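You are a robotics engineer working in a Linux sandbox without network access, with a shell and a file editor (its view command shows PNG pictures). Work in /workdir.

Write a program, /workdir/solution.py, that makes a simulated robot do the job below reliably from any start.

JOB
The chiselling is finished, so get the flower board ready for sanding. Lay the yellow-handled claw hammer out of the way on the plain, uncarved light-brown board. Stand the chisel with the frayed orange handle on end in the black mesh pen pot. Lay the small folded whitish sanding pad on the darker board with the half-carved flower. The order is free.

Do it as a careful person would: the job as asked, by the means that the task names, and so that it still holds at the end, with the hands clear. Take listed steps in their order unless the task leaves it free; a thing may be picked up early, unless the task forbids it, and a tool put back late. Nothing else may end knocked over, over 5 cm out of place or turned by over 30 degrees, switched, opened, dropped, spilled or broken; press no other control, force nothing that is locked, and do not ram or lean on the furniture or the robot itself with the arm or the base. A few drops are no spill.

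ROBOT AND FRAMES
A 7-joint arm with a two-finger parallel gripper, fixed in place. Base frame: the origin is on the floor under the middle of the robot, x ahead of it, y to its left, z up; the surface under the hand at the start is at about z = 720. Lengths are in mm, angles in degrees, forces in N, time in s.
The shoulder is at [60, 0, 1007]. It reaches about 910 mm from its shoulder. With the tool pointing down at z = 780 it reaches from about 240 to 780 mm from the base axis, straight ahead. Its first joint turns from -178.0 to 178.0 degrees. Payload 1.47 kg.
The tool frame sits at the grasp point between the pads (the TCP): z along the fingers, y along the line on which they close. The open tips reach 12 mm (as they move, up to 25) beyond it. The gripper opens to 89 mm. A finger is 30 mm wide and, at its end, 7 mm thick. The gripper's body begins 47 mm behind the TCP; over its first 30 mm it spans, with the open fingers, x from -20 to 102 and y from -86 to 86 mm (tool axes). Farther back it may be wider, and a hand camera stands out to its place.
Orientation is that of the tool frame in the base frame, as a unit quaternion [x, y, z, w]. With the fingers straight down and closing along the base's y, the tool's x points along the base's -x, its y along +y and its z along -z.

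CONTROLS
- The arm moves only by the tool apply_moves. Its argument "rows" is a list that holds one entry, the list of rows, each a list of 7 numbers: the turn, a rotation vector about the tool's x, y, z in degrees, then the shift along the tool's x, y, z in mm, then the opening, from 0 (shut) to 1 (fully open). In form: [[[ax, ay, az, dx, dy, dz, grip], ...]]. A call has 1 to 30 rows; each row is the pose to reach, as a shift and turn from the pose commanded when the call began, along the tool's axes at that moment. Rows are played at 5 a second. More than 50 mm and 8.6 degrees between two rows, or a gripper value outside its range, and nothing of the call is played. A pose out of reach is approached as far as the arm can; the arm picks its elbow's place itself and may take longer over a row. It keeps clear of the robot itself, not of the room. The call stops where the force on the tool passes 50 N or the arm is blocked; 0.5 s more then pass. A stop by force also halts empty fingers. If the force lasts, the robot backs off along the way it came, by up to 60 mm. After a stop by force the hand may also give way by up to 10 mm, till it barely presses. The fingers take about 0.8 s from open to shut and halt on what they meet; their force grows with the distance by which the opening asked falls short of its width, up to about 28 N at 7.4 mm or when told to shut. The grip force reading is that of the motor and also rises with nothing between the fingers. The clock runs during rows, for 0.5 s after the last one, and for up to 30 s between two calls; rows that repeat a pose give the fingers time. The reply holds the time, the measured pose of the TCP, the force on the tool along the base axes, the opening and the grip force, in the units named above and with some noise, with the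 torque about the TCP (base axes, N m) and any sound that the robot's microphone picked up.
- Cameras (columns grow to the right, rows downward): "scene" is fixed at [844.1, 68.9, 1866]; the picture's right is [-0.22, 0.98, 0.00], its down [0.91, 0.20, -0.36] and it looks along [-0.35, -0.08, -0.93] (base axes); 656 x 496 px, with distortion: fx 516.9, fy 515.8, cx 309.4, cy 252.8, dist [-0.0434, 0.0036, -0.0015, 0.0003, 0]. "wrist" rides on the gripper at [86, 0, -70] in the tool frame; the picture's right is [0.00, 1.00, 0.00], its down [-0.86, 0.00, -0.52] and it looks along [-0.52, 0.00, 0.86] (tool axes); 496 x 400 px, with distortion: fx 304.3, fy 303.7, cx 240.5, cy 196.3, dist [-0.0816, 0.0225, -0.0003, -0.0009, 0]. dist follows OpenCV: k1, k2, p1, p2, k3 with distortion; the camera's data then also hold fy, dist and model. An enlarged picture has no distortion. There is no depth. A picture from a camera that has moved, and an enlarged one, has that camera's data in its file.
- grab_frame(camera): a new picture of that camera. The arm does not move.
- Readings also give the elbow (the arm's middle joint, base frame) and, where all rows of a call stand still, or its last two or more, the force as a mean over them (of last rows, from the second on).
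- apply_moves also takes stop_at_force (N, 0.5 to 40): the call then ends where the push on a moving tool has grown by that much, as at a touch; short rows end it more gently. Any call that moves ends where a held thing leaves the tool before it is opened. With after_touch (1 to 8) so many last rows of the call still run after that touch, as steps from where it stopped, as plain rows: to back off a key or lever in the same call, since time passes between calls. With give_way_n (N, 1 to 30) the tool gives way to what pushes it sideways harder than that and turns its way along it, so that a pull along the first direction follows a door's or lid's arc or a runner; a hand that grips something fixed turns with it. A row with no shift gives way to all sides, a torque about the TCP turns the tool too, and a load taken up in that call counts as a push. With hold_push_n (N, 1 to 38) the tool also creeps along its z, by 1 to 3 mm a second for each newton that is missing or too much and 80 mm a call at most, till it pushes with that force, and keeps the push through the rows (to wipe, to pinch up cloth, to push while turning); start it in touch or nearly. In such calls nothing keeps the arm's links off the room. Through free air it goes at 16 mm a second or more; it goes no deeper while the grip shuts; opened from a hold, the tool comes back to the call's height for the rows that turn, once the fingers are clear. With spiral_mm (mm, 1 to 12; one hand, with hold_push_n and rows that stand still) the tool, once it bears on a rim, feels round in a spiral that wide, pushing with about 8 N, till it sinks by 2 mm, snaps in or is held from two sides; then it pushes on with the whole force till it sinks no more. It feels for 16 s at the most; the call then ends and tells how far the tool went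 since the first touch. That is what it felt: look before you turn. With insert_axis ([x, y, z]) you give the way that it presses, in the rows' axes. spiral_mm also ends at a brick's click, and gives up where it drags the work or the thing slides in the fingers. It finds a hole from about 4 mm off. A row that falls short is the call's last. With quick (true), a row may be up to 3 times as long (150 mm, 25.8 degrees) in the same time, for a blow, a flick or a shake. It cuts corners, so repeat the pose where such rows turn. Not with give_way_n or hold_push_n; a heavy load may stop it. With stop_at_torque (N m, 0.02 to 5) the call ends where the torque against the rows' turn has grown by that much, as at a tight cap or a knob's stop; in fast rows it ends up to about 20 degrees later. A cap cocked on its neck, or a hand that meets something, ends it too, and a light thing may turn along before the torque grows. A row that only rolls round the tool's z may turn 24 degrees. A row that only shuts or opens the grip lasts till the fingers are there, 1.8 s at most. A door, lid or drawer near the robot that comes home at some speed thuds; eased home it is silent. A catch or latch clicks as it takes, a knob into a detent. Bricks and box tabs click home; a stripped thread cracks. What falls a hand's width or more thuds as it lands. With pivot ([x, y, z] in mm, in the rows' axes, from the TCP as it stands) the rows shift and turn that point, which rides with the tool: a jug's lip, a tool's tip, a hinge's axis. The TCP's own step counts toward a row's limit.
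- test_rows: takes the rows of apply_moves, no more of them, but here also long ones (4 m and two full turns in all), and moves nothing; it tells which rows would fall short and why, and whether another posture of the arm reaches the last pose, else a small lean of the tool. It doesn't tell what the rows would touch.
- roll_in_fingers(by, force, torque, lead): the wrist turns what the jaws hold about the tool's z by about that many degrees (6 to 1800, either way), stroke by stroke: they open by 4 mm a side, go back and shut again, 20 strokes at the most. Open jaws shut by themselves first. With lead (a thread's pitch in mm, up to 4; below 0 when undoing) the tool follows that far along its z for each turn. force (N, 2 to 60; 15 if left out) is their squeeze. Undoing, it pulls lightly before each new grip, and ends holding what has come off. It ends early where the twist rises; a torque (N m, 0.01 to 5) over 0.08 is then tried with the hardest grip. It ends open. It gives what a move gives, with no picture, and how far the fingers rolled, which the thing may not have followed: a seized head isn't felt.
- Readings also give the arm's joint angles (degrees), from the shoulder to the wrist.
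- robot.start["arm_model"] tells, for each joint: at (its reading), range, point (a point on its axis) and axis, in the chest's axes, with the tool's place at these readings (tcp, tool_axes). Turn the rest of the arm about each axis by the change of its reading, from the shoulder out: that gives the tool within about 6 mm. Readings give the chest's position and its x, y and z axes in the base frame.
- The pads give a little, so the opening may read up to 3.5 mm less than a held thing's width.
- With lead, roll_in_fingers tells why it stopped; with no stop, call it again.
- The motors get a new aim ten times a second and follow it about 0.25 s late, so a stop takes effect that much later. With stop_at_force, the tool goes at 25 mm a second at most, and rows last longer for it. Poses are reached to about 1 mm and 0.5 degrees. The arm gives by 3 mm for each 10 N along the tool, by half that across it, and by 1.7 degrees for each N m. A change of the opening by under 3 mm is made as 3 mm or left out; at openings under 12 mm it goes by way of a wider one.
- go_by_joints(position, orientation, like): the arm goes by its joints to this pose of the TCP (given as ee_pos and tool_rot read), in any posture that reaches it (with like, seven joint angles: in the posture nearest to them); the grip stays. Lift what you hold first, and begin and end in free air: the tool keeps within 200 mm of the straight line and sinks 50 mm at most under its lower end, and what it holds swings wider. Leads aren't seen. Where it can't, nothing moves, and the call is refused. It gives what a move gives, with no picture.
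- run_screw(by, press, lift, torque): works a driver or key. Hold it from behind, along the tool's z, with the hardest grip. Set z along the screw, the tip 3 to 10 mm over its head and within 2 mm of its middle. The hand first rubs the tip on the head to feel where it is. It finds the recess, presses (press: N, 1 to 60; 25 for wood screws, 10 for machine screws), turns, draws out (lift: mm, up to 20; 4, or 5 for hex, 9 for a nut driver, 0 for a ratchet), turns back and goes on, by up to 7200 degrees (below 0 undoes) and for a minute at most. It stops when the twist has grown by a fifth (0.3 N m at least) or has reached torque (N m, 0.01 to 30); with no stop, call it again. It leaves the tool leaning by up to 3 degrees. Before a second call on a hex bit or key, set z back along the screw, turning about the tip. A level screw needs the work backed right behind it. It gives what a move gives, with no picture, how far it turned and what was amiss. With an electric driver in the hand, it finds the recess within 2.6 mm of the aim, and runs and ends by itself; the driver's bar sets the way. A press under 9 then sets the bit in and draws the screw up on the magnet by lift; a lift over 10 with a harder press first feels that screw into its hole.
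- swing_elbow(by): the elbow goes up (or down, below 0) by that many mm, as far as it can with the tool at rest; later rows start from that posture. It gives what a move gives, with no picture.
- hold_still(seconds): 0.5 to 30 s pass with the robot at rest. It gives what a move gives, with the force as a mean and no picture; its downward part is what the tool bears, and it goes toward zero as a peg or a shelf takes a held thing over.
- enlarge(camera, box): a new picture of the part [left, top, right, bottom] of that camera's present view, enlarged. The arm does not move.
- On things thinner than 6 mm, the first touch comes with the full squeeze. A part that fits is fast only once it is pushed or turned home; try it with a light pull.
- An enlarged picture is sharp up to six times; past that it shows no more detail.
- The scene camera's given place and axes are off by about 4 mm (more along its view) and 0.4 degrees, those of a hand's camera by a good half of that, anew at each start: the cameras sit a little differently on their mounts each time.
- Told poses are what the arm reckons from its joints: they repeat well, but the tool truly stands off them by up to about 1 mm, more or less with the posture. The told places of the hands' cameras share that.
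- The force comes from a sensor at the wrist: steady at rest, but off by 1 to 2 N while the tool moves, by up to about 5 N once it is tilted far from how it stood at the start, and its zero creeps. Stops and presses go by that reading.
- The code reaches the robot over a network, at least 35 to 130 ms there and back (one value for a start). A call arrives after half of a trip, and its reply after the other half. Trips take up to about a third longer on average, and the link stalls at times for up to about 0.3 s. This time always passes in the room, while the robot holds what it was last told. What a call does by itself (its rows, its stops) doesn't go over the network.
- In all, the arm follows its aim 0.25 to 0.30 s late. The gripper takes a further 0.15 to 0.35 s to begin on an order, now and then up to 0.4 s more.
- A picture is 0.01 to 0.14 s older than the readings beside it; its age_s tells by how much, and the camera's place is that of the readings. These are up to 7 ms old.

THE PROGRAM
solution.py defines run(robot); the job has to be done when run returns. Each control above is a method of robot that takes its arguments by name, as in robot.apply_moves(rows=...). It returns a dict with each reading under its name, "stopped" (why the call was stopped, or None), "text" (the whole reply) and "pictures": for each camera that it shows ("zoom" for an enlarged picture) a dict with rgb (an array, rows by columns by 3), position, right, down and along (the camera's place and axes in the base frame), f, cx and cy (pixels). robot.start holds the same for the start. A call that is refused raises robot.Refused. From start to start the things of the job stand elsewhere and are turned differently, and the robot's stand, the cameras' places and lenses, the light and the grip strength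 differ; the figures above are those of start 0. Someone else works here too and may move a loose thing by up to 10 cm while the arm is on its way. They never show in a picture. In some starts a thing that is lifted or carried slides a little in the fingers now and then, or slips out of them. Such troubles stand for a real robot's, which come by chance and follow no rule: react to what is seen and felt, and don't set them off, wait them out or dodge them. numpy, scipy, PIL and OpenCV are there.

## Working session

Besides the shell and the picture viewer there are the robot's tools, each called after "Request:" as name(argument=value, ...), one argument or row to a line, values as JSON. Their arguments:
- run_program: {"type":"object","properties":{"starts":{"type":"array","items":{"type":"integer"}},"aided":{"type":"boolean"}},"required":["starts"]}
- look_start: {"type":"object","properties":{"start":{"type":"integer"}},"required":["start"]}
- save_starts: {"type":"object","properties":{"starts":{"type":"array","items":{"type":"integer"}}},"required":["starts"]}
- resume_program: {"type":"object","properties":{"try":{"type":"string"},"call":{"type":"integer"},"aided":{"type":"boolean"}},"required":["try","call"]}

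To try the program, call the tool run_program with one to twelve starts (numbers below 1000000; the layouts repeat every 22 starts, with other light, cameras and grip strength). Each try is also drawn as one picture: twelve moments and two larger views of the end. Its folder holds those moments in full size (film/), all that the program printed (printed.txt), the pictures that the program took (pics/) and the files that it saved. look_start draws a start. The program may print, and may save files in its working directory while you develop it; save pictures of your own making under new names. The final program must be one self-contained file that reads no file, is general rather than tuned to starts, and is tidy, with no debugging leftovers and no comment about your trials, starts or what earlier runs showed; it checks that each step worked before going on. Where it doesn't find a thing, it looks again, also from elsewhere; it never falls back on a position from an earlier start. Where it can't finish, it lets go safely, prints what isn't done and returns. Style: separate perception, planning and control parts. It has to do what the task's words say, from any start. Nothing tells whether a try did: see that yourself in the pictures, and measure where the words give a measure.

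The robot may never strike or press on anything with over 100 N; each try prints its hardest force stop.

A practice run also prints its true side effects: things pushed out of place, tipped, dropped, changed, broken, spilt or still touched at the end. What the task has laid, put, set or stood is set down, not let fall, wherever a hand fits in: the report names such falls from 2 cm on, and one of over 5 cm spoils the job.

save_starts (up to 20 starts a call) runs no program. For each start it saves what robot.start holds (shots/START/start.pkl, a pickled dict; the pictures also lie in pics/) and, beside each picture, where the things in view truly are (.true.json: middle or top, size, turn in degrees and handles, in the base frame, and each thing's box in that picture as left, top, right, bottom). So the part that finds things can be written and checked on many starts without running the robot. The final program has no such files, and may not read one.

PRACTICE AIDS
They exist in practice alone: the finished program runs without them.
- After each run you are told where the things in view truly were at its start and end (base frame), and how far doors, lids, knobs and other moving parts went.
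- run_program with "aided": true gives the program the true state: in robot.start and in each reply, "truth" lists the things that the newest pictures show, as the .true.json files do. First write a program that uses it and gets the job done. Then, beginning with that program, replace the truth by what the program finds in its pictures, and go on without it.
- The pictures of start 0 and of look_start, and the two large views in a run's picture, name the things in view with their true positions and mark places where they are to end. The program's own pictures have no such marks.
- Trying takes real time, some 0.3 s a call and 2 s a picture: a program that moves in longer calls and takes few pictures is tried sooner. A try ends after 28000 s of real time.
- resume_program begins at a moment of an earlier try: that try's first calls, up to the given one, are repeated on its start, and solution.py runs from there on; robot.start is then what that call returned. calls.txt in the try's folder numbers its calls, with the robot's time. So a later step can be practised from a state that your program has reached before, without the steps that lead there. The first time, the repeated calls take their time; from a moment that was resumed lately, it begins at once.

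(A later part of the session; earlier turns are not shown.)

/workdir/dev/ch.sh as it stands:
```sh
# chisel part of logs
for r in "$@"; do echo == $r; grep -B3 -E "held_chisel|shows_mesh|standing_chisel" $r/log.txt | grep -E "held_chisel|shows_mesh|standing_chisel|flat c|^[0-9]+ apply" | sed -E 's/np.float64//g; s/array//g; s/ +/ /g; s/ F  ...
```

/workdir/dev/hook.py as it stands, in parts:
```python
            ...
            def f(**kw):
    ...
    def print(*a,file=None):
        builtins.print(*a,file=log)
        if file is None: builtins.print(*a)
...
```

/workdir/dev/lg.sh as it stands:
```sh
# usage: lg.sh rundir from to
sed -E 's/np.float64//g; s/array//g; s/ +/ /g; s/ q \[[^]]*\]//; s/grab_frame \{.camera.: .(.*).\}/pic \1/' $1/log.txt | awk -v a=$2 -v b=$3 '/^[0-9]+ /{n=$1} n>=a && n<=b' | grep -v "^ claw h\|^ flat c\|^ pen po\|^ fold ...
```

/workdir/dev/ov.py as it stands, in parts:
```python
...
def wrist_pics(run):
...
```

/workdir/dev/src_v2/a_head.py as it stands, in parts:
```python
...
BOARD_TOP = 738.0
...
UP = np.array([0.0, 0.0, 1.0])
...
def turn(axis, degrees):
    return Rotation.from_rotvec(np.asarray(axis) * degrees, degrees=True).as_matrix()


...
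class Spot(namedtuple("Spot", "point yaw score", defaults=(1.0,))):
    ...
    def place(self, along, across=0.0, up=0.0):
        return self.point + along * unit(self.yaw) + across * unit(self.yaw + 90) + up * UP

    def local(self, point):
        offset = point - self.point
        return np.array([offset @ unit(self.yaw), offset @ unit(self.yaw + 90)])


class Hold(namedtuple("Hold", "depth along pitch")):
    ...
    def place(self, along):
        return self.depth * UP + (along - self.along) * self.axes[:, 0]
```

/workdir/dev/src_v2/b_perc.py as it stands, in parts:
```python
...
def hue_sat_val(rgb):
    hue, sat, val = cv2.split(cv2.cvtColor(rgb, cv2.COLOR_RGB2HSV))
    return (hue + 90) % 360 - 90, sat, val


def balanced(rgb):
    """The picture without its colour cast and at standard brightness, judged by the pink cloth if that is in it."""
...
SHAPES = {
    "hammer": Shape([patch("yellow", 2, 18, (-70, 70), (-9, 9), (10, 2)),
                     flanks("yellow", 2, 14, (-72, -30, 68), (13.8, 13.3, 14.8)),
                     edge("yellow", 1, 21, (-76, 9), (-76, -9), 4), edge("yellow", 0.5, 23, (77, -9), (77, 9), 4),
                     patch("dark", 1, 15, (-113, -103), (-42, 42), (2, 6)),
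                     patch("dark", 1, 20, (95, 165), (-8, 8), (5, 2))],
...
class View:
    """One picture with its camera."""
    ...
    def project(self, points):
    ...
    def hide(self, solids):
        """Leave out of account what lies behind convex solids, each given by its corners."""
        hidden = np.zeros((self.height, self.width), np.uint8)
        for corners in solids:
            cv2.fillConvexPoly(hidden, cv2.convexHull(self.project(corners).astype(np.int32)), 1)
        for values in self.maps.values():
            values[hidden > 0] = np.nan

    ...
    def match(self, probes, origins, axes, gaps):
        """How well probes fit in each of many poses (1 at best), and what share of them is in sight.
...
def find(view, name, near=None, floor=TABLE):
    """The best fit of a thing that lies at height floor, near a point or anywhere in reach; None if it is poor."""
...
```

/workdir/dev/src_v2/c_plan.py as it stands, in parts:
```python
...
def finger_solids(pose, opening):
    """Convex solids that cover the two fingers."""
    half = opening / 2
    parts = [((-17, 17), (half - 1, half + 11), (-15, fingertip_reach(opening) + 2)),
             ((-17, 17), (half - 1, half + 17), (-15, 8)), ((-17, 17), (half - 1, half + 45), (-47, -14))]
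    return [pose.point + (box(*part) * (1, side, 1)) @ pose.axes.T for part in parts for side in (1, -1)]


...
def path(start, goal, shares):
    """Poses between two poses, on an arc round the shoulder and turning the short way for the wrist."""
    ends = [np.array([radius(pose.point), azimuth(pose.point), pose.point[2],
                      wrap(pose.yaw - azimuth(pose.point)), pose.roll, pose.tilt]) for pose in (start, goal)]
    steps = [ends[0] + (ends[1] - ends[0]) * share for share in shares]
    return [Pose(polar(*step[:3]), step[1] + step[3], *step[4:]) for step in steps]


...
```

```bash
cd /workdir; cat > dev/t17.py <<'E'
exec(open('dev/ov.py').read().split("if __name__")[0])
import os
SHAPES['pad']=SHAPES['pad']._replace(threshold=0)
for run in sorted(os.listdir('runs')):
    if run<'025' or not os.path.exists(f'runs/{run}/log.txt'): continue
    for n,pic,pose,lines,err in wrist_pics(run):
        if lines and any("find ('pad'" in l and '738.' in l for l in lines) and pose.point[2]<785:
            v=View(pic); v.hide(finger_solids(pose,51)); F=[find(v,'pad',pose.point,BOARD_TOP+h) for h in (0,4,8,12)]
            print(run,n,'z %.0f'%pose.point[2],'off',F[0].local(pose.point),' '.join('%.2f'%f.score for f in F),[re.findall(r'folded \[[^]]*\]',l) for l in lines if 'folded' in l],flush=True)
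for n,pic,pose,lines,err in wrist_pics('031_start56'):
    if n==59:
        v=View(pic); v.hide(finger_solids(pose,48)); SHAPES['chisel']=sh=SHAPES['chisel']._replace(threshold=0); f=find(v,'chisel',pose.point); print(f)
        print([(q.colour,q.weight,'%.2f'%v.match([q],f.point[None],turn(UP,f.yaw)[None],[3])[0][0]) for q in sh.probes])
        rgb=balanced(pic['rgb'].astype(np.float32)/255); u=v.project(np.array([f.place(a,0,z) for a,z in((0,25),(30,25),(42,22),(58,21),(90,9),(130,7))])).astype(int); print(np.round([[c[y,x] for c in hue_sat_val(rgb)] for x,y in u],2).tolist())
E
python3 dev/t17.py; bash dev/ch.sh runs/031_start61; bash dev/lg.sh runs/031_start61 34 47 | cut -c1-140
```

```text
025_start3 68 z 776 off [-3.3  0.4] 0.90 1.00 0.86 0.83 [['folded [455.0, 315.0, 742.0]']]
025_start4 129 z 775 off [-4.7  0.2] 0.90 0.99 0.84 0.82 [['folded [383.0, 225.0, 742.0]']]
025_start5 68 z 776 off [-0.2 -0.4] 1.00 1.00 0.84 0.83 [['folded [383.0, -171.0, 742.0]']]
025_start6 69 z 775 off [ 2.  -0.8] 0.90 0.99 0.87 0.83 [['folded [347.0, 271.0, 742.0]']]
026_start51 82 z 775 off [2.4 0. ] 0.91 0.99 0.84 0.82 []
026_start52 68 z 776 off [-0.7 -0. ] 1.00 0.99 0.84 0.83 []
026_start53 69 z 776 off [-0.9 -0.3] 1.00 1.00 0.84 0.83 []
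026_start54 68 z 776 off [-1.   0.7] 0.99 0.99 0.84 0.81 []
027_start55 101 z 775 off [-2.2  0.1] 0.98 0.99 0.84 0.82 []
027_start57 68 z 777 off [-1.2 -0.1] 1.00 1.00 0.86 0.82 []
027_start58 69 z 775 off [ 0.8 -0.7] 0.99 0.93 0.84 0.76 []
027_start59 68 z 777 off [ 1.  -0.2] 0.98 1.00 0.85 0.83 []
027_start60 82 z 776 off [-1.1  0.3] 0.99 0.99 0.84 0.82 []
031_start51 70 z 777 off [ 3.6 13.3] 0.87 0.91 0.93 0.89 [['folded [469.0, 208.0, 747.0]']]
031_start51 75 z 776 off [ 0.2 -1.9] 0.89 1.00 0.84 0.83 [['folded [468.0, 207.0, 742.0]']]
031_start56 113 z 777 off [-3.   0.7] 0.83 0.85 0.82 0.80 [['folded [328.0, -133.0, 756.0]']]
031_start60 78 z 776 off [-0.8 -0.2] 1.00 1.00 0.84 0.80 [['folded [452.0, 320.0, 742.0]']]
031_start61 70 z 776 off [  2.9 -13.8] 0.89 0.94 0.91 0.88 [['folded [432.0, -153.0, 747.0]']]
031_start61 75 z 776 off [-1.5  3.5] 0.88 0.98 0.85 0.83 [['folded [435.0, -152.0, 742.0]']]
Spot(point=array([506. , -31.8, 721. ]), yaw=np.float64(-96.25), score=np.float64(0.7007729666573661))
[('orange', 3, '0.85'), ('any', 3, '0.96'), ('orange', 1, '0.24'), ('any', 1.5, '0.64'), ('frayed', 1, '1.00'), ('dark', 1, '0.39'), ('dark', 1, '0.02'), ('any', 2.5, '0.71')]
[[24.200000762939453, 0.6700000166893005, 0.5799999833106995], [21.290000915527344, 0.46000000834465027, 0.6600000262260437], [20.5, 0.3799999952316284, 0.6899999976158142], [18.3700008392334, 0.1599999964237213, 0.4300000071525574], [16.719999313354492, 0.11999999731779099, 0.5], [20.93000030517578, 0.10000000149011612, 0.5699999928474426]]
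== runs/031_start61
 standing_chisel (([0., 0., 1.]), 16, 0.0)
 standing_chisel (([0., 0., 1.]), 16, 0.0)
29 apply 3 t 61.2 [582.5, -361.1, 749.3] o -80 -0 0
   flat c [576.0, -325.0, 734.0] 100.0 6; pen po [327.0, 116.0, 769.0] -119.0 0;
 held_chisel (([13.8, 8.8, 2.9]), ([13. , 7. , 2.3]))
33 apply 15 t 73.9 [409.9, -70.1, 930.7] o 71 -0 50
   flat c [405.0, -82.0, 894.0] -110.0 53; pen po [327.0, 116.0, 769.0] -119.0 0;
 held_chisel (([13.8, 8.8, 2.9]), ([11.3, 6.6, 2.9]))
37 apply 20 4 t 83.8 [325.0, 122.6, 890.5] o 113 0 83
   flat c [321.0, 131.0, 852.0] -75.0 86; pen po [327.0, 116.0, 769.0] -119.0 0;
 shows_mesh True
 held_chisel (([11.3, 6.6, 2.9]), ([9.5, 6.6, 4.7]))
47 apply 18 t 105.4 [372.1, 14.0, 844.3] o 113 -0 81
   flat c [314.0, 144.0, 815.0] -73.0 58; pen po [322.0, 126.0, 769.0] -121.0 0;
 standing_chisel (([ 2., -18., 1.]), 27, 0.99)
 standing_chisel (([-28., 17., 1.]), 9, 0.94)
 standing_chisel (([-25., 16., 1.]), 9, 0.94)
34 pic wrist
 held_chisel (([13.8, 8.8, 2.9]), ([11.3, 6.6, 2.9]))
 find ('pot', (([327.8, 115.7, 721. ]), 0.0, 0.91))
35 apply 12 t 77.4 [354.3, 53.9, 988.2] o 114 0 83 F [-0.7, -0.5, -1.9] T [0.11, 0.04, -0.13] w 29.6 27.8 
36 apply 5 t 79.1 [324.0, 123.4, 987.7] o 113 -0 83 F [-1.0, -0.5, -2.2] T [0.16, 0.04, -0.17] w 29.6 27.7 
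37 apply 20 4 t 83.8 [325.0, 122.6, 890.5] o 113 0 83 F [-1.0, -0.5, -1.9] T [0.11, 0.03, -0.17] w 29.6 27.9 
38 pic wrist
 shows_mesh True
 held_chisel (([11.3, 6.6, 2.9]), ([9.5, 6.6, 4.7]))
39 apply 4 4 t 85.6 [323.5, 124.9, 879.1] o 114 0 81 F [-1.1, -0.7, -1.7] T [0.09, 0.01, -0.2] w 29.6 28.1 
40 apply 24 2 t 88.9 [323.9, 124.7, 868.1] o 113 -0 81 F [-0.8, -0.8, -0.1] T [0.07, 0.03, -0.15] w 29.6 28.1 stopped in row 14: the force o
41 apply 2 t 90.0 [323.8, 124.8, 870.6] o 113 -0 81 F [-1.1, -0.7, -1.8] T [0.11, 0.02, -0.2] w 29.6 27.2 
42 apply 10 5 t 92.7 [316.2, 142.5, 870.1] o 113 -0 81 F [-1.0, -1.3, -1.8] T [0.13, 0.01, -0.22] w 29.6 27.6 
43 apply 7 2 t 94.3 [316.5, 142.7, 868.1] o 113 -0 81 F [-1.0, -0.5, -1.5] T [0.12, 0.03, -0.17] w 29.6 27.8 stopped in row 5: the force on 
44 apply 3 t 96.5 [316.4, 142.7, 868.1] o 113 -0 81 F [-1.0, -0.4, -0.9] T [0.14, 0.03, -0.17] w 36.3 0.1 
45 apply 5 t 99.4 [316.4, 142.7, 868.1] o 113 -0 81 F [-0.9, -0.5, -0.9] T [0.13, 0.03, -0.16] w 88.9 0.0 
46 apply 5 5 t 101.1 [316.2, 142.7, 843.5] o 113 -0 81 F [-1.2, -0.3, -0.7] T [0.11, 0.01, -0.19] w 88.9 0.0 
47 apply 18 t 105.4 [372.1, 14.0, 844.3] o 113 -0 81 F [-1.3, -0.4, -0.9] T [0.14, 0.02, -0.21] w 88.9 0.0 
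```

```bash
cd /workdir && wc -l src/*.py && cat src/a_head.py src/b_perc.py
```

```text
  103 src/a_head.py
  342 src/b_perc.py
  241 src/c_plan.py
  100 src/d_ctrl.py
  294 src/e_job.py
 1080 total
"""Clear up after chiselling: hammer onto the plain board, chisel into the pen pot, pad onto the flower board.

Lengths are in mm, angles in degrees and forces in N, in the base frame unless said otherwise.
"""
from collections import namedtuple
from itertools import product

import cv2
import numpy as np
from scipy.spatial.transform import Rotation

TABLE = 721.0                               # top of the cloth on the bench
BOARD_TOP = 738.0
POT_RIM, POT_RADIUS = 818.0, 40.0
CHISEL_BUTT, CHISEL_TIP = -63.0, 149.0      # along the chisel, from the middle of its handle
SHOULDER = np.array([60.0, 0.0, 0.0])
UP = np.array([0.0, 0.0, 1.0])


# ------------------------------------------------------------------ geometry

def unit(yaw):
    return np.array([np.cos(np.radians(yaw)), np.sin(np.radians(yaw)), 0.0])


def wrap(angle):
    return (angle + 180) % 360 - 180


def at_height(point, z):
    return np.array([point[0], point[1], z], float)


def azimuth(point):
    return np.degrees(np.arctan2(point[1], point[0] - SHOULDER[0]))


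def radius(point):
    return np.hypot(point[0] - SHOULDER[0], point[1])


def polar(reach, angle, z):
    return at_height(SHOULDER + reach * unit(angle), z)


def flat_distance(a, b):
    return np.hypot(a[0] - b[0], a[1] - b[1])


def turn(axis, degrees):
    return Rotation.from_rotvec(np.asarray(axis) * degrees, degrees=True).as_matrix()


def box(xs, ys, zs):
    return np.array(list(product(xs, ys, zs)), float)


def fingertip_reach(opening):
    """How far the fingertips stand beyond the TCP."""
    return np.interp(opening, (28, 40, 52, 70, 89), (24.9, 24.2, 22.7, 18.5, 12))


class Pose(namedtuple("Pose", "point yaw roll tilt", defaults=(0.0, 0.0))):
    """A pose of the tool: fingers down with its x at yaw, then rolled about its x and tilted about its y."""

    @property
    def axes(self):
        return Rotation.from_euler("ZXY", [self.yaw, 180 + self.roll, self.tilt], degrees=True).as_matrix()

    @staticmethod
    def of(point, axes):
        yaw, roll, tilt = Rotation.from_matrix(axes).as_euler("ZXY", degrees=True)
        return Pose(np.array(point, float), yaw + 180, -roll, wrap(tilt + 180))

    def moved(self, shift):
        return self._replace(point=self.point + shift)

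    def backed(self, distance):
        return self.moved(-distance * self.axes[:, 2])


class Spot(namedtuple("Spot", "point yaw score", defaults=(1.0,))):
    """Where a thing lies: its origin, on the surface that bears it, and the heading of its long axis."""

    def place(self, along, across=0.0, up=0.0):
        return self.point + along * unit(self.yaw) + across * unit(self.yaw + 90) + up * UP

    def local(self, point):
        offset = point - self.point
        return np.array([offset @ unit(self.yaw), offset @ unit(self.yaw + 90)])


class Hold(namedtuple("Hold", "depth along pitch")):
    """How the chisel sits in the fingers: where it crosses the tool's z axis, and how far its tip dips toward z."""

    @property
    def axes(self):
        return turn((0, 1, 0), 180 + self.pitch)

    def place(self, along):
        return self.depth * UP + (along - self.along) * self.axes[:, 0]


# ------------------------------------------------------------------ perception

CLOTH = np.array([0.80, 0.60, 0.70])


def ramp(value, start, end):
    return np.clip((value - start) / (end - start), 0, 1)


def hue_sat_val(rgb):
    hue, sat, val = cv2.split(cv2.cvtColor(rgb, cv2.COLOR_RGB2HSV))
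    return (hue + 90) % 360 - 90, sat, val


def balanced(rgb):
    """The picture without its colour cast and at standard brightness, judged by the pink cloth if that is in it."""
    hue, sat, val = hue_sat_val(rgb)
    cloth = (hue > -70) & (hue < -3) & (sat > 0.15) & (sat < 0.45) & (val > 0.4)
    unclipped = cloth & (val < 0.98)
    if cloth.mean() < 0.02 or unclipped.mean() < 0.002:
        return rgb
    tint = np.median(rgb[unclipped], axis=0)
    exposure = np.clip(CLOTH[1] / np.median(rgb[cloth][:, 1]), 0.7, 1.35)
    return rgb * (exposure * (CLOTH / CLOTH[1]) / (tint / tint[1])).astype(np.float32)


def colour_maps(rgb):
    """For each colour of the job, how well each pixel fits it (0 to 1; 'black' is left unbounded).

    'any' holds all three channels, for edges between whatever colours; 'mesh' is the contrast of fine texture.
    """
    rgb = balanced(cv2.GaussianBlur(rgb.astype(np.float32) / 255, (0, 0), 0.6))
    hue, sat, val = hue_sat_val(rgb)
    tones = np.log(rgb + 0.03)
    red, green, blue = cv2.split(tones)

    def band(a, b, c, d):
        return np.minimum(ramp(hue, a, b), ramp(hue, d, c))

    wood = band(2, 9, 32, 38) * ramp(sat, 0.38, 0.52) * ramp(val, 0.15, 0.25)
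    white = ramp(sat, 0.2, 0.12) * ramp(val, 0.35, 0.5)
    teal = band(160, 175, 215, 235) * ramp(sat, 0.12, 0.25)
    return {
        "yellow": band(32, 39, 58, 66) * ramp(sat, 0.45, 0.65) * ramp(val, 0.25, 0.4),
        "wood": wood,
        "orange": wood * ramp(hue, 20, 23) * ramp(sat, 0.45, 0.58),
        "brown": wood * ramp(hue, 24, 21),
        "frayed": band(15, 22, 36, 42) * ramp(sat, 0.25, 0.35) * ramp(sat, 0.68, 0.58) * ramp(val, 0.3, 0.42),
        "bare": np.maximum(band(-80, -65, -2, 6) * ramp(sat, 0.08, 0.15) * ramp(val, 0.3, 0.42),
                           band(40, 55, 130, 150) * ramp(sat, 0.55, 0.45) * ramp(sat, 0.06, 0.12)),
        "white": white,
        "teal": teal,
        "pad": np.maximum(white, teal),
        "dark": ramp(val, 0.46, 0.34) * ramp(sat, 0.55, 0.42),
        "black": 2 * (-0.85 - green - 3 * np.maximum(green - (red + blue) / 2, 0)),
        "any": 2 * tones,
        "mesh": cv2.medianBlur(np.abs(green - cv2.GaussianBlur(green, (0, 0), 2)), 5),
    }


Probe = namedtuple("Probe", "colour weight points normals")
Shape = namedtuple("Shape", "probes core yaws threshold slack", defaults=(1.2,))


def patch(colour, weight, z, along, across, count=(8, 3)):
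    """Points inside a thing that should have a colour."""
    points = [(x, y, z) for x in np.linspace(*along, count[0]) for y in np.linspace(*across, count[1])]
    return Probe(colour, weight, np.array(points), None)


def edge(colour, weight, z, start, end, count):
    """Points on a line that should have the colour on its left and not on its right."""
    run = np.subtract(end, start, dtype=float)
    points = [(*(start + run * (i + 0.5) / count), z) for i in range(count)]
    return Probe(colour, weight, np.array(points), np.tile([run[1], -run[0], 0] / np.hypot(*run), (count, 1)))


def flanks(colour, weight, z, stations, half_widths, count=12):
    """Both long edges of a thing with the given half widths along its axis."""
    xs = np.linspace(stations[0], stations[-1], count)
    points = [(x, side * np.interp(x, stations, half_widths), z) for side in (1, -1) for x in xs]
    return Probe(colour, weight, np.array(points), np.repeat([[0, 1.0, 0], [0, -1.0, 0]], count, axis=0))


def ring(colour, weight, z, size, count=32):
    normals = np.array([unit(360 * i / count) for i in range(count)])
    return Probe(colour, weight, normals * size + z * UP, normals)


def board_shape(colour, length, width):
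    x, y = length / 2, width / 2
    return Shape([patch(colour, 2, 17, (12 - x, x - 12), (12 - y, y - 12), (8, 4)),
                  flanks("wood", 2, 9, (8 - x, x - 8), (y, y)),
                  edge("wood", 1, 9, (x, -y), (x, y), 8), edge("wood", 1, 9, (-x, y), (-x, -y), 8)],
                 core=48, yaws=np.arange(0, 180, 5), threshold=0.72, slack=6.0)


HANDLE = (-36, -10, 15, 35, 47), (14.6, 15, 14.2, 12.3, 10.8)       # the chisel's: stations and half widths
BOARD_SIZES = {"plain board": (280, 150), "flower board": (367, 178)}

# Each thing's x runs along it: from the hammer's head to its grip, to the chisel's tip, to the pad's wide end.
SHAPES = {
    "hammer": Shape([patch("yellow", 2, 18, (-70, 70), (-9, 9), (10, 2)),
                     flanks("yellow", 2, 14, (-72, -30, 68), (13.8, 13.3, 14.8)),
                     edge("yellow", 1, 21, (-76, 9), (-76, -9), 4), edge("yellow", 0.5, 23, (77, -9), (77, 9), 4),
                     patch("dark", 1, 15, (-113, -103), (-42, 42), (2, 6)),
                     patch("dark", 1, 20, (95, 165), (-8, 8), (5, 2))],
                    core=9, yaws=np.arange(0, 360, 6), threshold=0.62),
    "chisel": Shape([patch("orange", 3, 17, (-38, 44), (-6, 6), (8, 2)), flanks("any", 3, 15, *HANDLE),
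                     edge("orange", 1, 21, (50, -6), (50, 6), 4), edge("any", 1.5, 17, (-63, 9), (-63, -9), 4),
                     patch("frayed", 1, 24, (-57, -47), (-8, 8), (3, 3)),
                     patch("dark", 1, 21, (55, 62), (-3, 3), (2, 2)), patch("dark", 1, 9, (60, 140), (-2, 2), (8, 2)),
                     flanks("any", 2.5, 9, (75, 140), (4.5, 5.5), 8)],
                    core=9, yaws=np.arange(0, 360, 6), threshold=0.77),
    "pad": Shape([patch("pad", 1, 7, (-62, 62), (-6, 6), (10, 2)), patch("white", 1, 7, (-38, 58), (-6, 6), (8, 2)),
                  patch("teal", 1, 7, (-64, -53), (-5, 5), (3, 2)),
                  flanks("pad", 3, 6, (-66, -10, 30, 66), (9.5, 14.2, 16, 16.3)),
                  edge("pad", 0.7, 7, (69, -12), (69, 12), 4), edge("pad", 0.7, 7, (-69, 7), (-69, -7), 4)],
                 core=9, yaws=np.arange(0, 360, 6), threshold=0.68),
    "pot": Shape([patch("black", 1, 3, (-22, 22), (-22, 22), (4, 4)),
                  ring("black", 3, 5.5, POT_RADIUS + 1.5), ring("black", 1, POT_RIM - TABLE - 1, POT_RADIUS)],
                 core=15, yaws=np.zeros(1), threshold=0.55),
    "plain board": board_shape("orange", *BOARD_SIZES["plain board"]),
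    "flower board": board_shape("brown", *BOARD_SIZES["flower board"]),
}


class View:
    """One picture with its camera."""

    def __init__(self, picture):
        self.position = np.array(picture["position"], float)
        self.axes = np.array([picture[key] for key in ("right", "down", "along")], float)
        self.focal = picture["f"], picture.get("fy", picture["f"])
        self.centre = picture["cx"], picture["cy"]
        self.lens = list(picture["dist"]) if "dist" in picture else [0.0] * 5
        self.maps = colour_maps(picture["rgb"])
        self.height, self.width = picture["rgb"].shape[:2]

    def project(self, points):
        x, y, depth = np.moveaxis((points - self.position) @ self.axes.T, -1, 0)
        depth = np.maximum(depth, 1.0)
        x, y = np.clip(x / depth, -3, 3), np.clip(y / depth, -3, 3)
        k1, k2, p1, p2, k3 = self.lens
        r2 = np.minimum(x * x + y * y, 1.5)
        gain = 1 + r2 * (k1 + r2 * (k2 + r2 * k3))
        u = x * gain + 2 * p1 * x * y + p2 * (r2 + 2 * x * x)
        v = y * gain + 2 * p2 * x * y + p1 * (r2 + 2 * y * y)
        return np.stack([u * self.focal[0] + self.centre[0], v * self.focal[1] + self.centre[1]], -1)

    def hide(self, solids):
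        """Leave out of account what lies behind convex solids, each given by its corners."""
        hidden = np.zeros((self.height, self.width), np.uint8)
        for corners in solids:
            cv2.fillConvexPoly(hidden, cv2.convexHull(self.project(corners).astype(np.int32)), 1)
        for values in self.maps.values():
            values[hidden > 0] = np.nan

    def sample(self, colour, points):
        """The colour's fit at rows of points; NaN where they are hidden or outside the picture."""
        pixels = self.project(points).astype(np.float32)
        return cv2.remap(self.maps[colour], pixels, None, cv2.INTER_LINEAR, borderValue=np.nan)

    def match(self, probes, origins, axes, gaps):
        """How well probes fit in each of many poses (1 at best), and what share of them is in sight.

        Edges are judged at the given gaps to either side of them.
        """
        total = seen = 0.0
        for probe in probes:
            points = origins[:, None] + probe.points @ axes.transpose(0, 2, 1)
            if probe.normals is None:
                fit = np.clip(self.sample(probe.colour, points), 0, 1)
            else:
                normals = probe.normals @ axes.transpose(0, 2, 1)
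                step = np.hstack([self.sample(probe.colour, points - gap * normals)
                                  - self.sample(probe.colour, points + gap * normals) for gap in gaps])
                fit = np.tanh(np.linalg.norm(step, axis=2)) if probe.colour == "any" else np.clip(step, -1, 1)
            total = total + probe.weight * np.nan_to_num(fit).mean(axis=1)
            seen = seen + probe.weight * np.isfinite(fit).mean(axis=1)
        return total / np.maximum(seen, 1e-6), seen / sum(probe.weight for probe in probes)

    def match_lying(self, shape, rows, floor, gaps):
        """The same for a shape that lies at height floor; a row holds x, y and yaw."""
        origins = np.column_stack([rows[:, :2], np.full(len(rows), floor)])
        return self.match(shape.probes, origins, Rotation.from_euler("z", rows[:, 2:], degrees=True).as_matrix(), gaps)

    def pixel_size(self, point):
        return np.linalg.norm(point - self.position) / self.focal[0]


def climb(score, start, steps, rounds=5):
    """The local maximum of a score that takes many rows of parameters at once."""
    best = np.array(start, float)
    moves = np.array(list(product(*[(0, -step, step) if step else (0,) for step in steps])), float)
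    for _ in range(rounds):
        for _ in range(8):
            pick = np.argmax(score(best + moves))
            best = best + moves[pick]
            if pick == 0:
                break
        moves = moves / 2
    return best


def find(view, name, near=None, floor=TABLE):
    """The best fit of a thing that lies at height floor, near a point or anywhere in reach; None if it is poor."""
    shape = SHAPES[name]
    step = max(6.0, shape.core / 3)

    def score(rows, gaps):
        fit, seen = view.match_lying(shape, rows, floor, gaps)
        return fit * np.minimum(1, seen / 0.65)

    middle, span = (SHOULDER, 950) if near is None else (near, 140)
    x, y = np.meshgrid(*[np.arange(value - span, value + span, step) for value in middle[:2]])
    body = shape.probes[0]
    grid = np.dstack([x, y, np.full(x.shape, floor + body.points[0, 2])])
    cover = np.mean([np.nan_to_num(np.clip(view.sample(body.colour, grid + shape.core * unit(angle)), 0, 1))
                     for angle in range(0, 360, 60)], axis=0)
    seeds = grid[(cover > 0.45) & (radius((x, y)) > 200) & (radius((x, y)) < 950) & (x > -150)]
    if not len(seeds):
        return None
    rough = np.array([score(np.column_stack([seeds[:, :2], np.full(len(seeds), yaw)]), [step]) for yaw in shape.yaws])
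    fits = []
    for _ in range(5):
        k, i = np.unravel_index(np.argmax(rough), rough.shape)
        rough[np.ix_(np.abs(wrap(shape.yaws - shape.yaws[k])) < 40,
                     np.linalg.norm(seeds - seeds[i], axis=1) < 4 * step)] = -1
        gap = max(shape.slack, view.pixel_size(seeds[i]))
        row = climb(lambda rows: score(rows, [gap, 2 * gap, step]), [*seeds[i, :2], shape.yaws[k]],
                    [step / 2, step / 2, 2.0 * (len(shape.yaws) > 1)])
        fits.append(Spot(at_height(row, floor), wrap(row[2]), score(row[None], [max(step / 2, 2 * gap)])[0]))
    best = max(fits, key=lambda spot: spot.score)
    return best if best.score >= shape.threshold else None


def has_moved(view, name, spot, tolerance):
    """Whether the picture shows that a thing is no longer within tolerance of a spot."""
    shifts = (-tolerance / 2, 0, tolerance / 2)
    rows = np.array([*spot.point[:2], spot.yaw]) + np.array(list(product(shifts, shifts, [0])))
    fit, seen = view.match_lying(SHAPES[name], rows, spot.point[2], [tolerance / 2])
    return seen.min() > 0.3 and fit.max() < SHAPES[name].threshold


def beside(view, colour, spot, along, offsets):
    """The share of a colour over a finger's width, at offsets to the left and to the right of a thing's axis."""
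    points = [[spot.place(along + x, side * offset, 8) for x in range(-16, 17, 4)]
              for side in (1, -1) for offset in offsets]
    shares = np.ma.masked_invalid(view.sample(colour, np.array(points))).mean(axis=1)
    return shares.reshape(2, -1)


def lies_on_board(view, spot, grip):
    """Whether there is wood right beside a thing where the fingers are to go."""
    wood = beside(view, "wood", spot, grip.alongs[0], grip.width / 2 + np.arange(4, 11, 2)).filled(0)
    return wood.mean(axis=1).max() > 0.4


def finger_room(view, spot, grip, along):
    """The free room to the left and to the right of a thing, up to 30 mm."""
    gaps = np.arange(4, 31)
    free = beside(view, "wood" if spot.point[2] > TABLE else "bare", spot, along, grip.width / 2 + gaps).filled(1)
    return np.where(free < 0.7, gaps, gaps[-1]).min(axis=1)


def wrist_camera_error(view, pose, opening):
    """By how much the wrist camera misplaces what is near the hand, in the tool's axes, judged by the fingertips."""
    y, z, axes = opening / 2, fingertip_reach(opening), pose.axes
    tips = [edge("black", 1, z, (-13, y), (13, y), 10), edge("black", 1, z, (15, y + 1), (15, y + 6), 5),
            edge("black", 1, z, (13, -y), (-13, -y), 10), edge("black", 1, z, (15, -y - 6), (15, -y - 1), 5)]

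    def score(rows, gaps):
        return view.match(tips, pose.point + rows @ axes.T, np.tile(axes, (len(rows), 1, 1)), gaps)[0]

    rows = box(*[np.arange(-9, 10)] * 3)
    best = climb(lambda rows: score(rows, [0.4, 0.8, 1.2]), rows[np.argmax(score(rows, [1, 2]))], [0.5] * 3, rounds=4)
    return best if score(best[None], [1.2])[0] > 0.6 else np.zeros(3)


SWELL = (-28, -12, 0), (14.8, 15.15, 14.9)      # of the handle, between the fingers and the frayed butt
HELD_CHISEL = [patch("frayed", 1, 15, (-65, -57), (-8, 8), (3, 4)),
               edge("frayed", 2, 0, (-65, 7), (-65, -7), 6), edge("frayed", 2, 15, (-53, -8), (-53, 8), 12),
               flanks("any", 3, 0, *SWELL), flanks("wood", 2, 0, *SWELL),
               patch("wood", 1, 10, (-30, 0), (-6, 6), (4, 2)),
               patch("wood", 0.5, 10, (35, 41), (-3, 3), (2, 2)), patch("dark", 1, 9, (50, 56), (-4, 4), (2, 2)),
               edge("wood", 1, 10, (45, -3), (45, 3), 4), edge("any", 1, 10, (45, -3), (45, 3), 4)]


def held_chisel(view, pose, hold):
    """How the wrist camera sees the chisel sit in the fingers, given how it sat before; None if it does not fit."""
    axes = pose.axes

    def score(rows, gaps):
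        """A row holds a hold and a shift toward one finger."""
        turns = Rotation.from_euler("y", 180 + rows[:, 2:3], degrees=True).as_matrix()
        origins = rows[:, :1] * UP + rows[:, 3:] * (0, 1, 0) - rows[:, 1:2] * turns[:, :, 0]
        fit, seen = view.match(HELD_CHISEL, pose.point + origins @ axes.T, axes @ turns, gaps)
        return fit * seen + 0.6 * (1 - seen) - 0.003 * np.abs(rows[:, :3] - hold).sum(axis=1)

    rows = (*hold, 0) + np.array(list(product(range(-14, 11, 2), range(-20, 17, 2), range(-14, 31, 2), [0])))
    start = rows[np.argmax(score(rows, [1, 2.5]))]
    best = climb(lambda rows: score(rows, [0.3, 0.7, 1.5]), start, [1, 1, 1, 0.4], rounds=4)
    return Hold(*best[:3]) if score(best[None], [1.5])[0] > 0.6 else None


def shows_mesh(view, pose):
    """Whether the wrist camera sees the pot's wall behind the held chisel's blade."""
    points = np.array([box((-70, -76, -82, -88), side * np.array((13, 16, 19)), (20, 24, 28, 32)) for side in (1, -1)])
    return np.median(np.nan_to_num(view.sample("mesh", pose.point + points @ pose.axes.T)), axis=1).mean() > 0.04


STANDING_HANDLE = [patch("wood", 1, 0, (105, 195), (-7, 7), (10, 2)),
                   flanks("wood", 2, 0, (102, 114, 134, 159, 185), (10.8, 12.3, 14.2, 15, 14.6))]


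def standing_chisel(views, pot):
    """The best fit of the chisel standing in the pot: its tip, the direction from tip to butt, and the score."""
    def lines(rows):
        tips = pot.point + np.column_stack([rows[:, :2], np.ones(len(rows))])
        axes = np.column_stack([rows[:, 2:] - rows[:, :2], np.full(len(rows), POT_RIM - TABLE)])
        return tips, axes / np.linalg.norm(axes, axis=1, keepdims=True)

    def score(rows):
        """A row holds where the axis meets the pot's floor and where it passes the rim, from the pot's middle."""
        tips, axes = lines(rows)
        total = 0.0
        for view in views:
            across = np.cross(axes, tips + 150 * axes - view.position)
            across /= np.linalg.norm(across, axis=1, keepdims=True)
            fit, seen = view.match(STANDING_HANDLE, tips, np.stack([axes, across, np.cross(axes, across)], -1), [2, 5])
            total = total + fit * np.minimum(1, seen / 0.65) / len(views)
        inside = (np.linalg.norm(rows[:, :2], axis=1) < 36) & (np.linalg.norm(rows[:, 2:], axis=1) < 32)
        return np.where(inside, total, 0)

    tips = [np.zeros(2)] + [size * unit(angle)[:2] for size in (16, 32) for angle in range(0, 360, 30)]
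    rows = np.array([[*tip, *27 * unit(angle)[:2]] for tip in tips for angle in range(0, 360, 10)])
    best = climb(score, rows[np.argmax(score(rows))], [3, 3, 2, 2], rounds=3)[None]
    tips, axes = lines(best)
    return tips[0], axes[0], score(best)[0]
```

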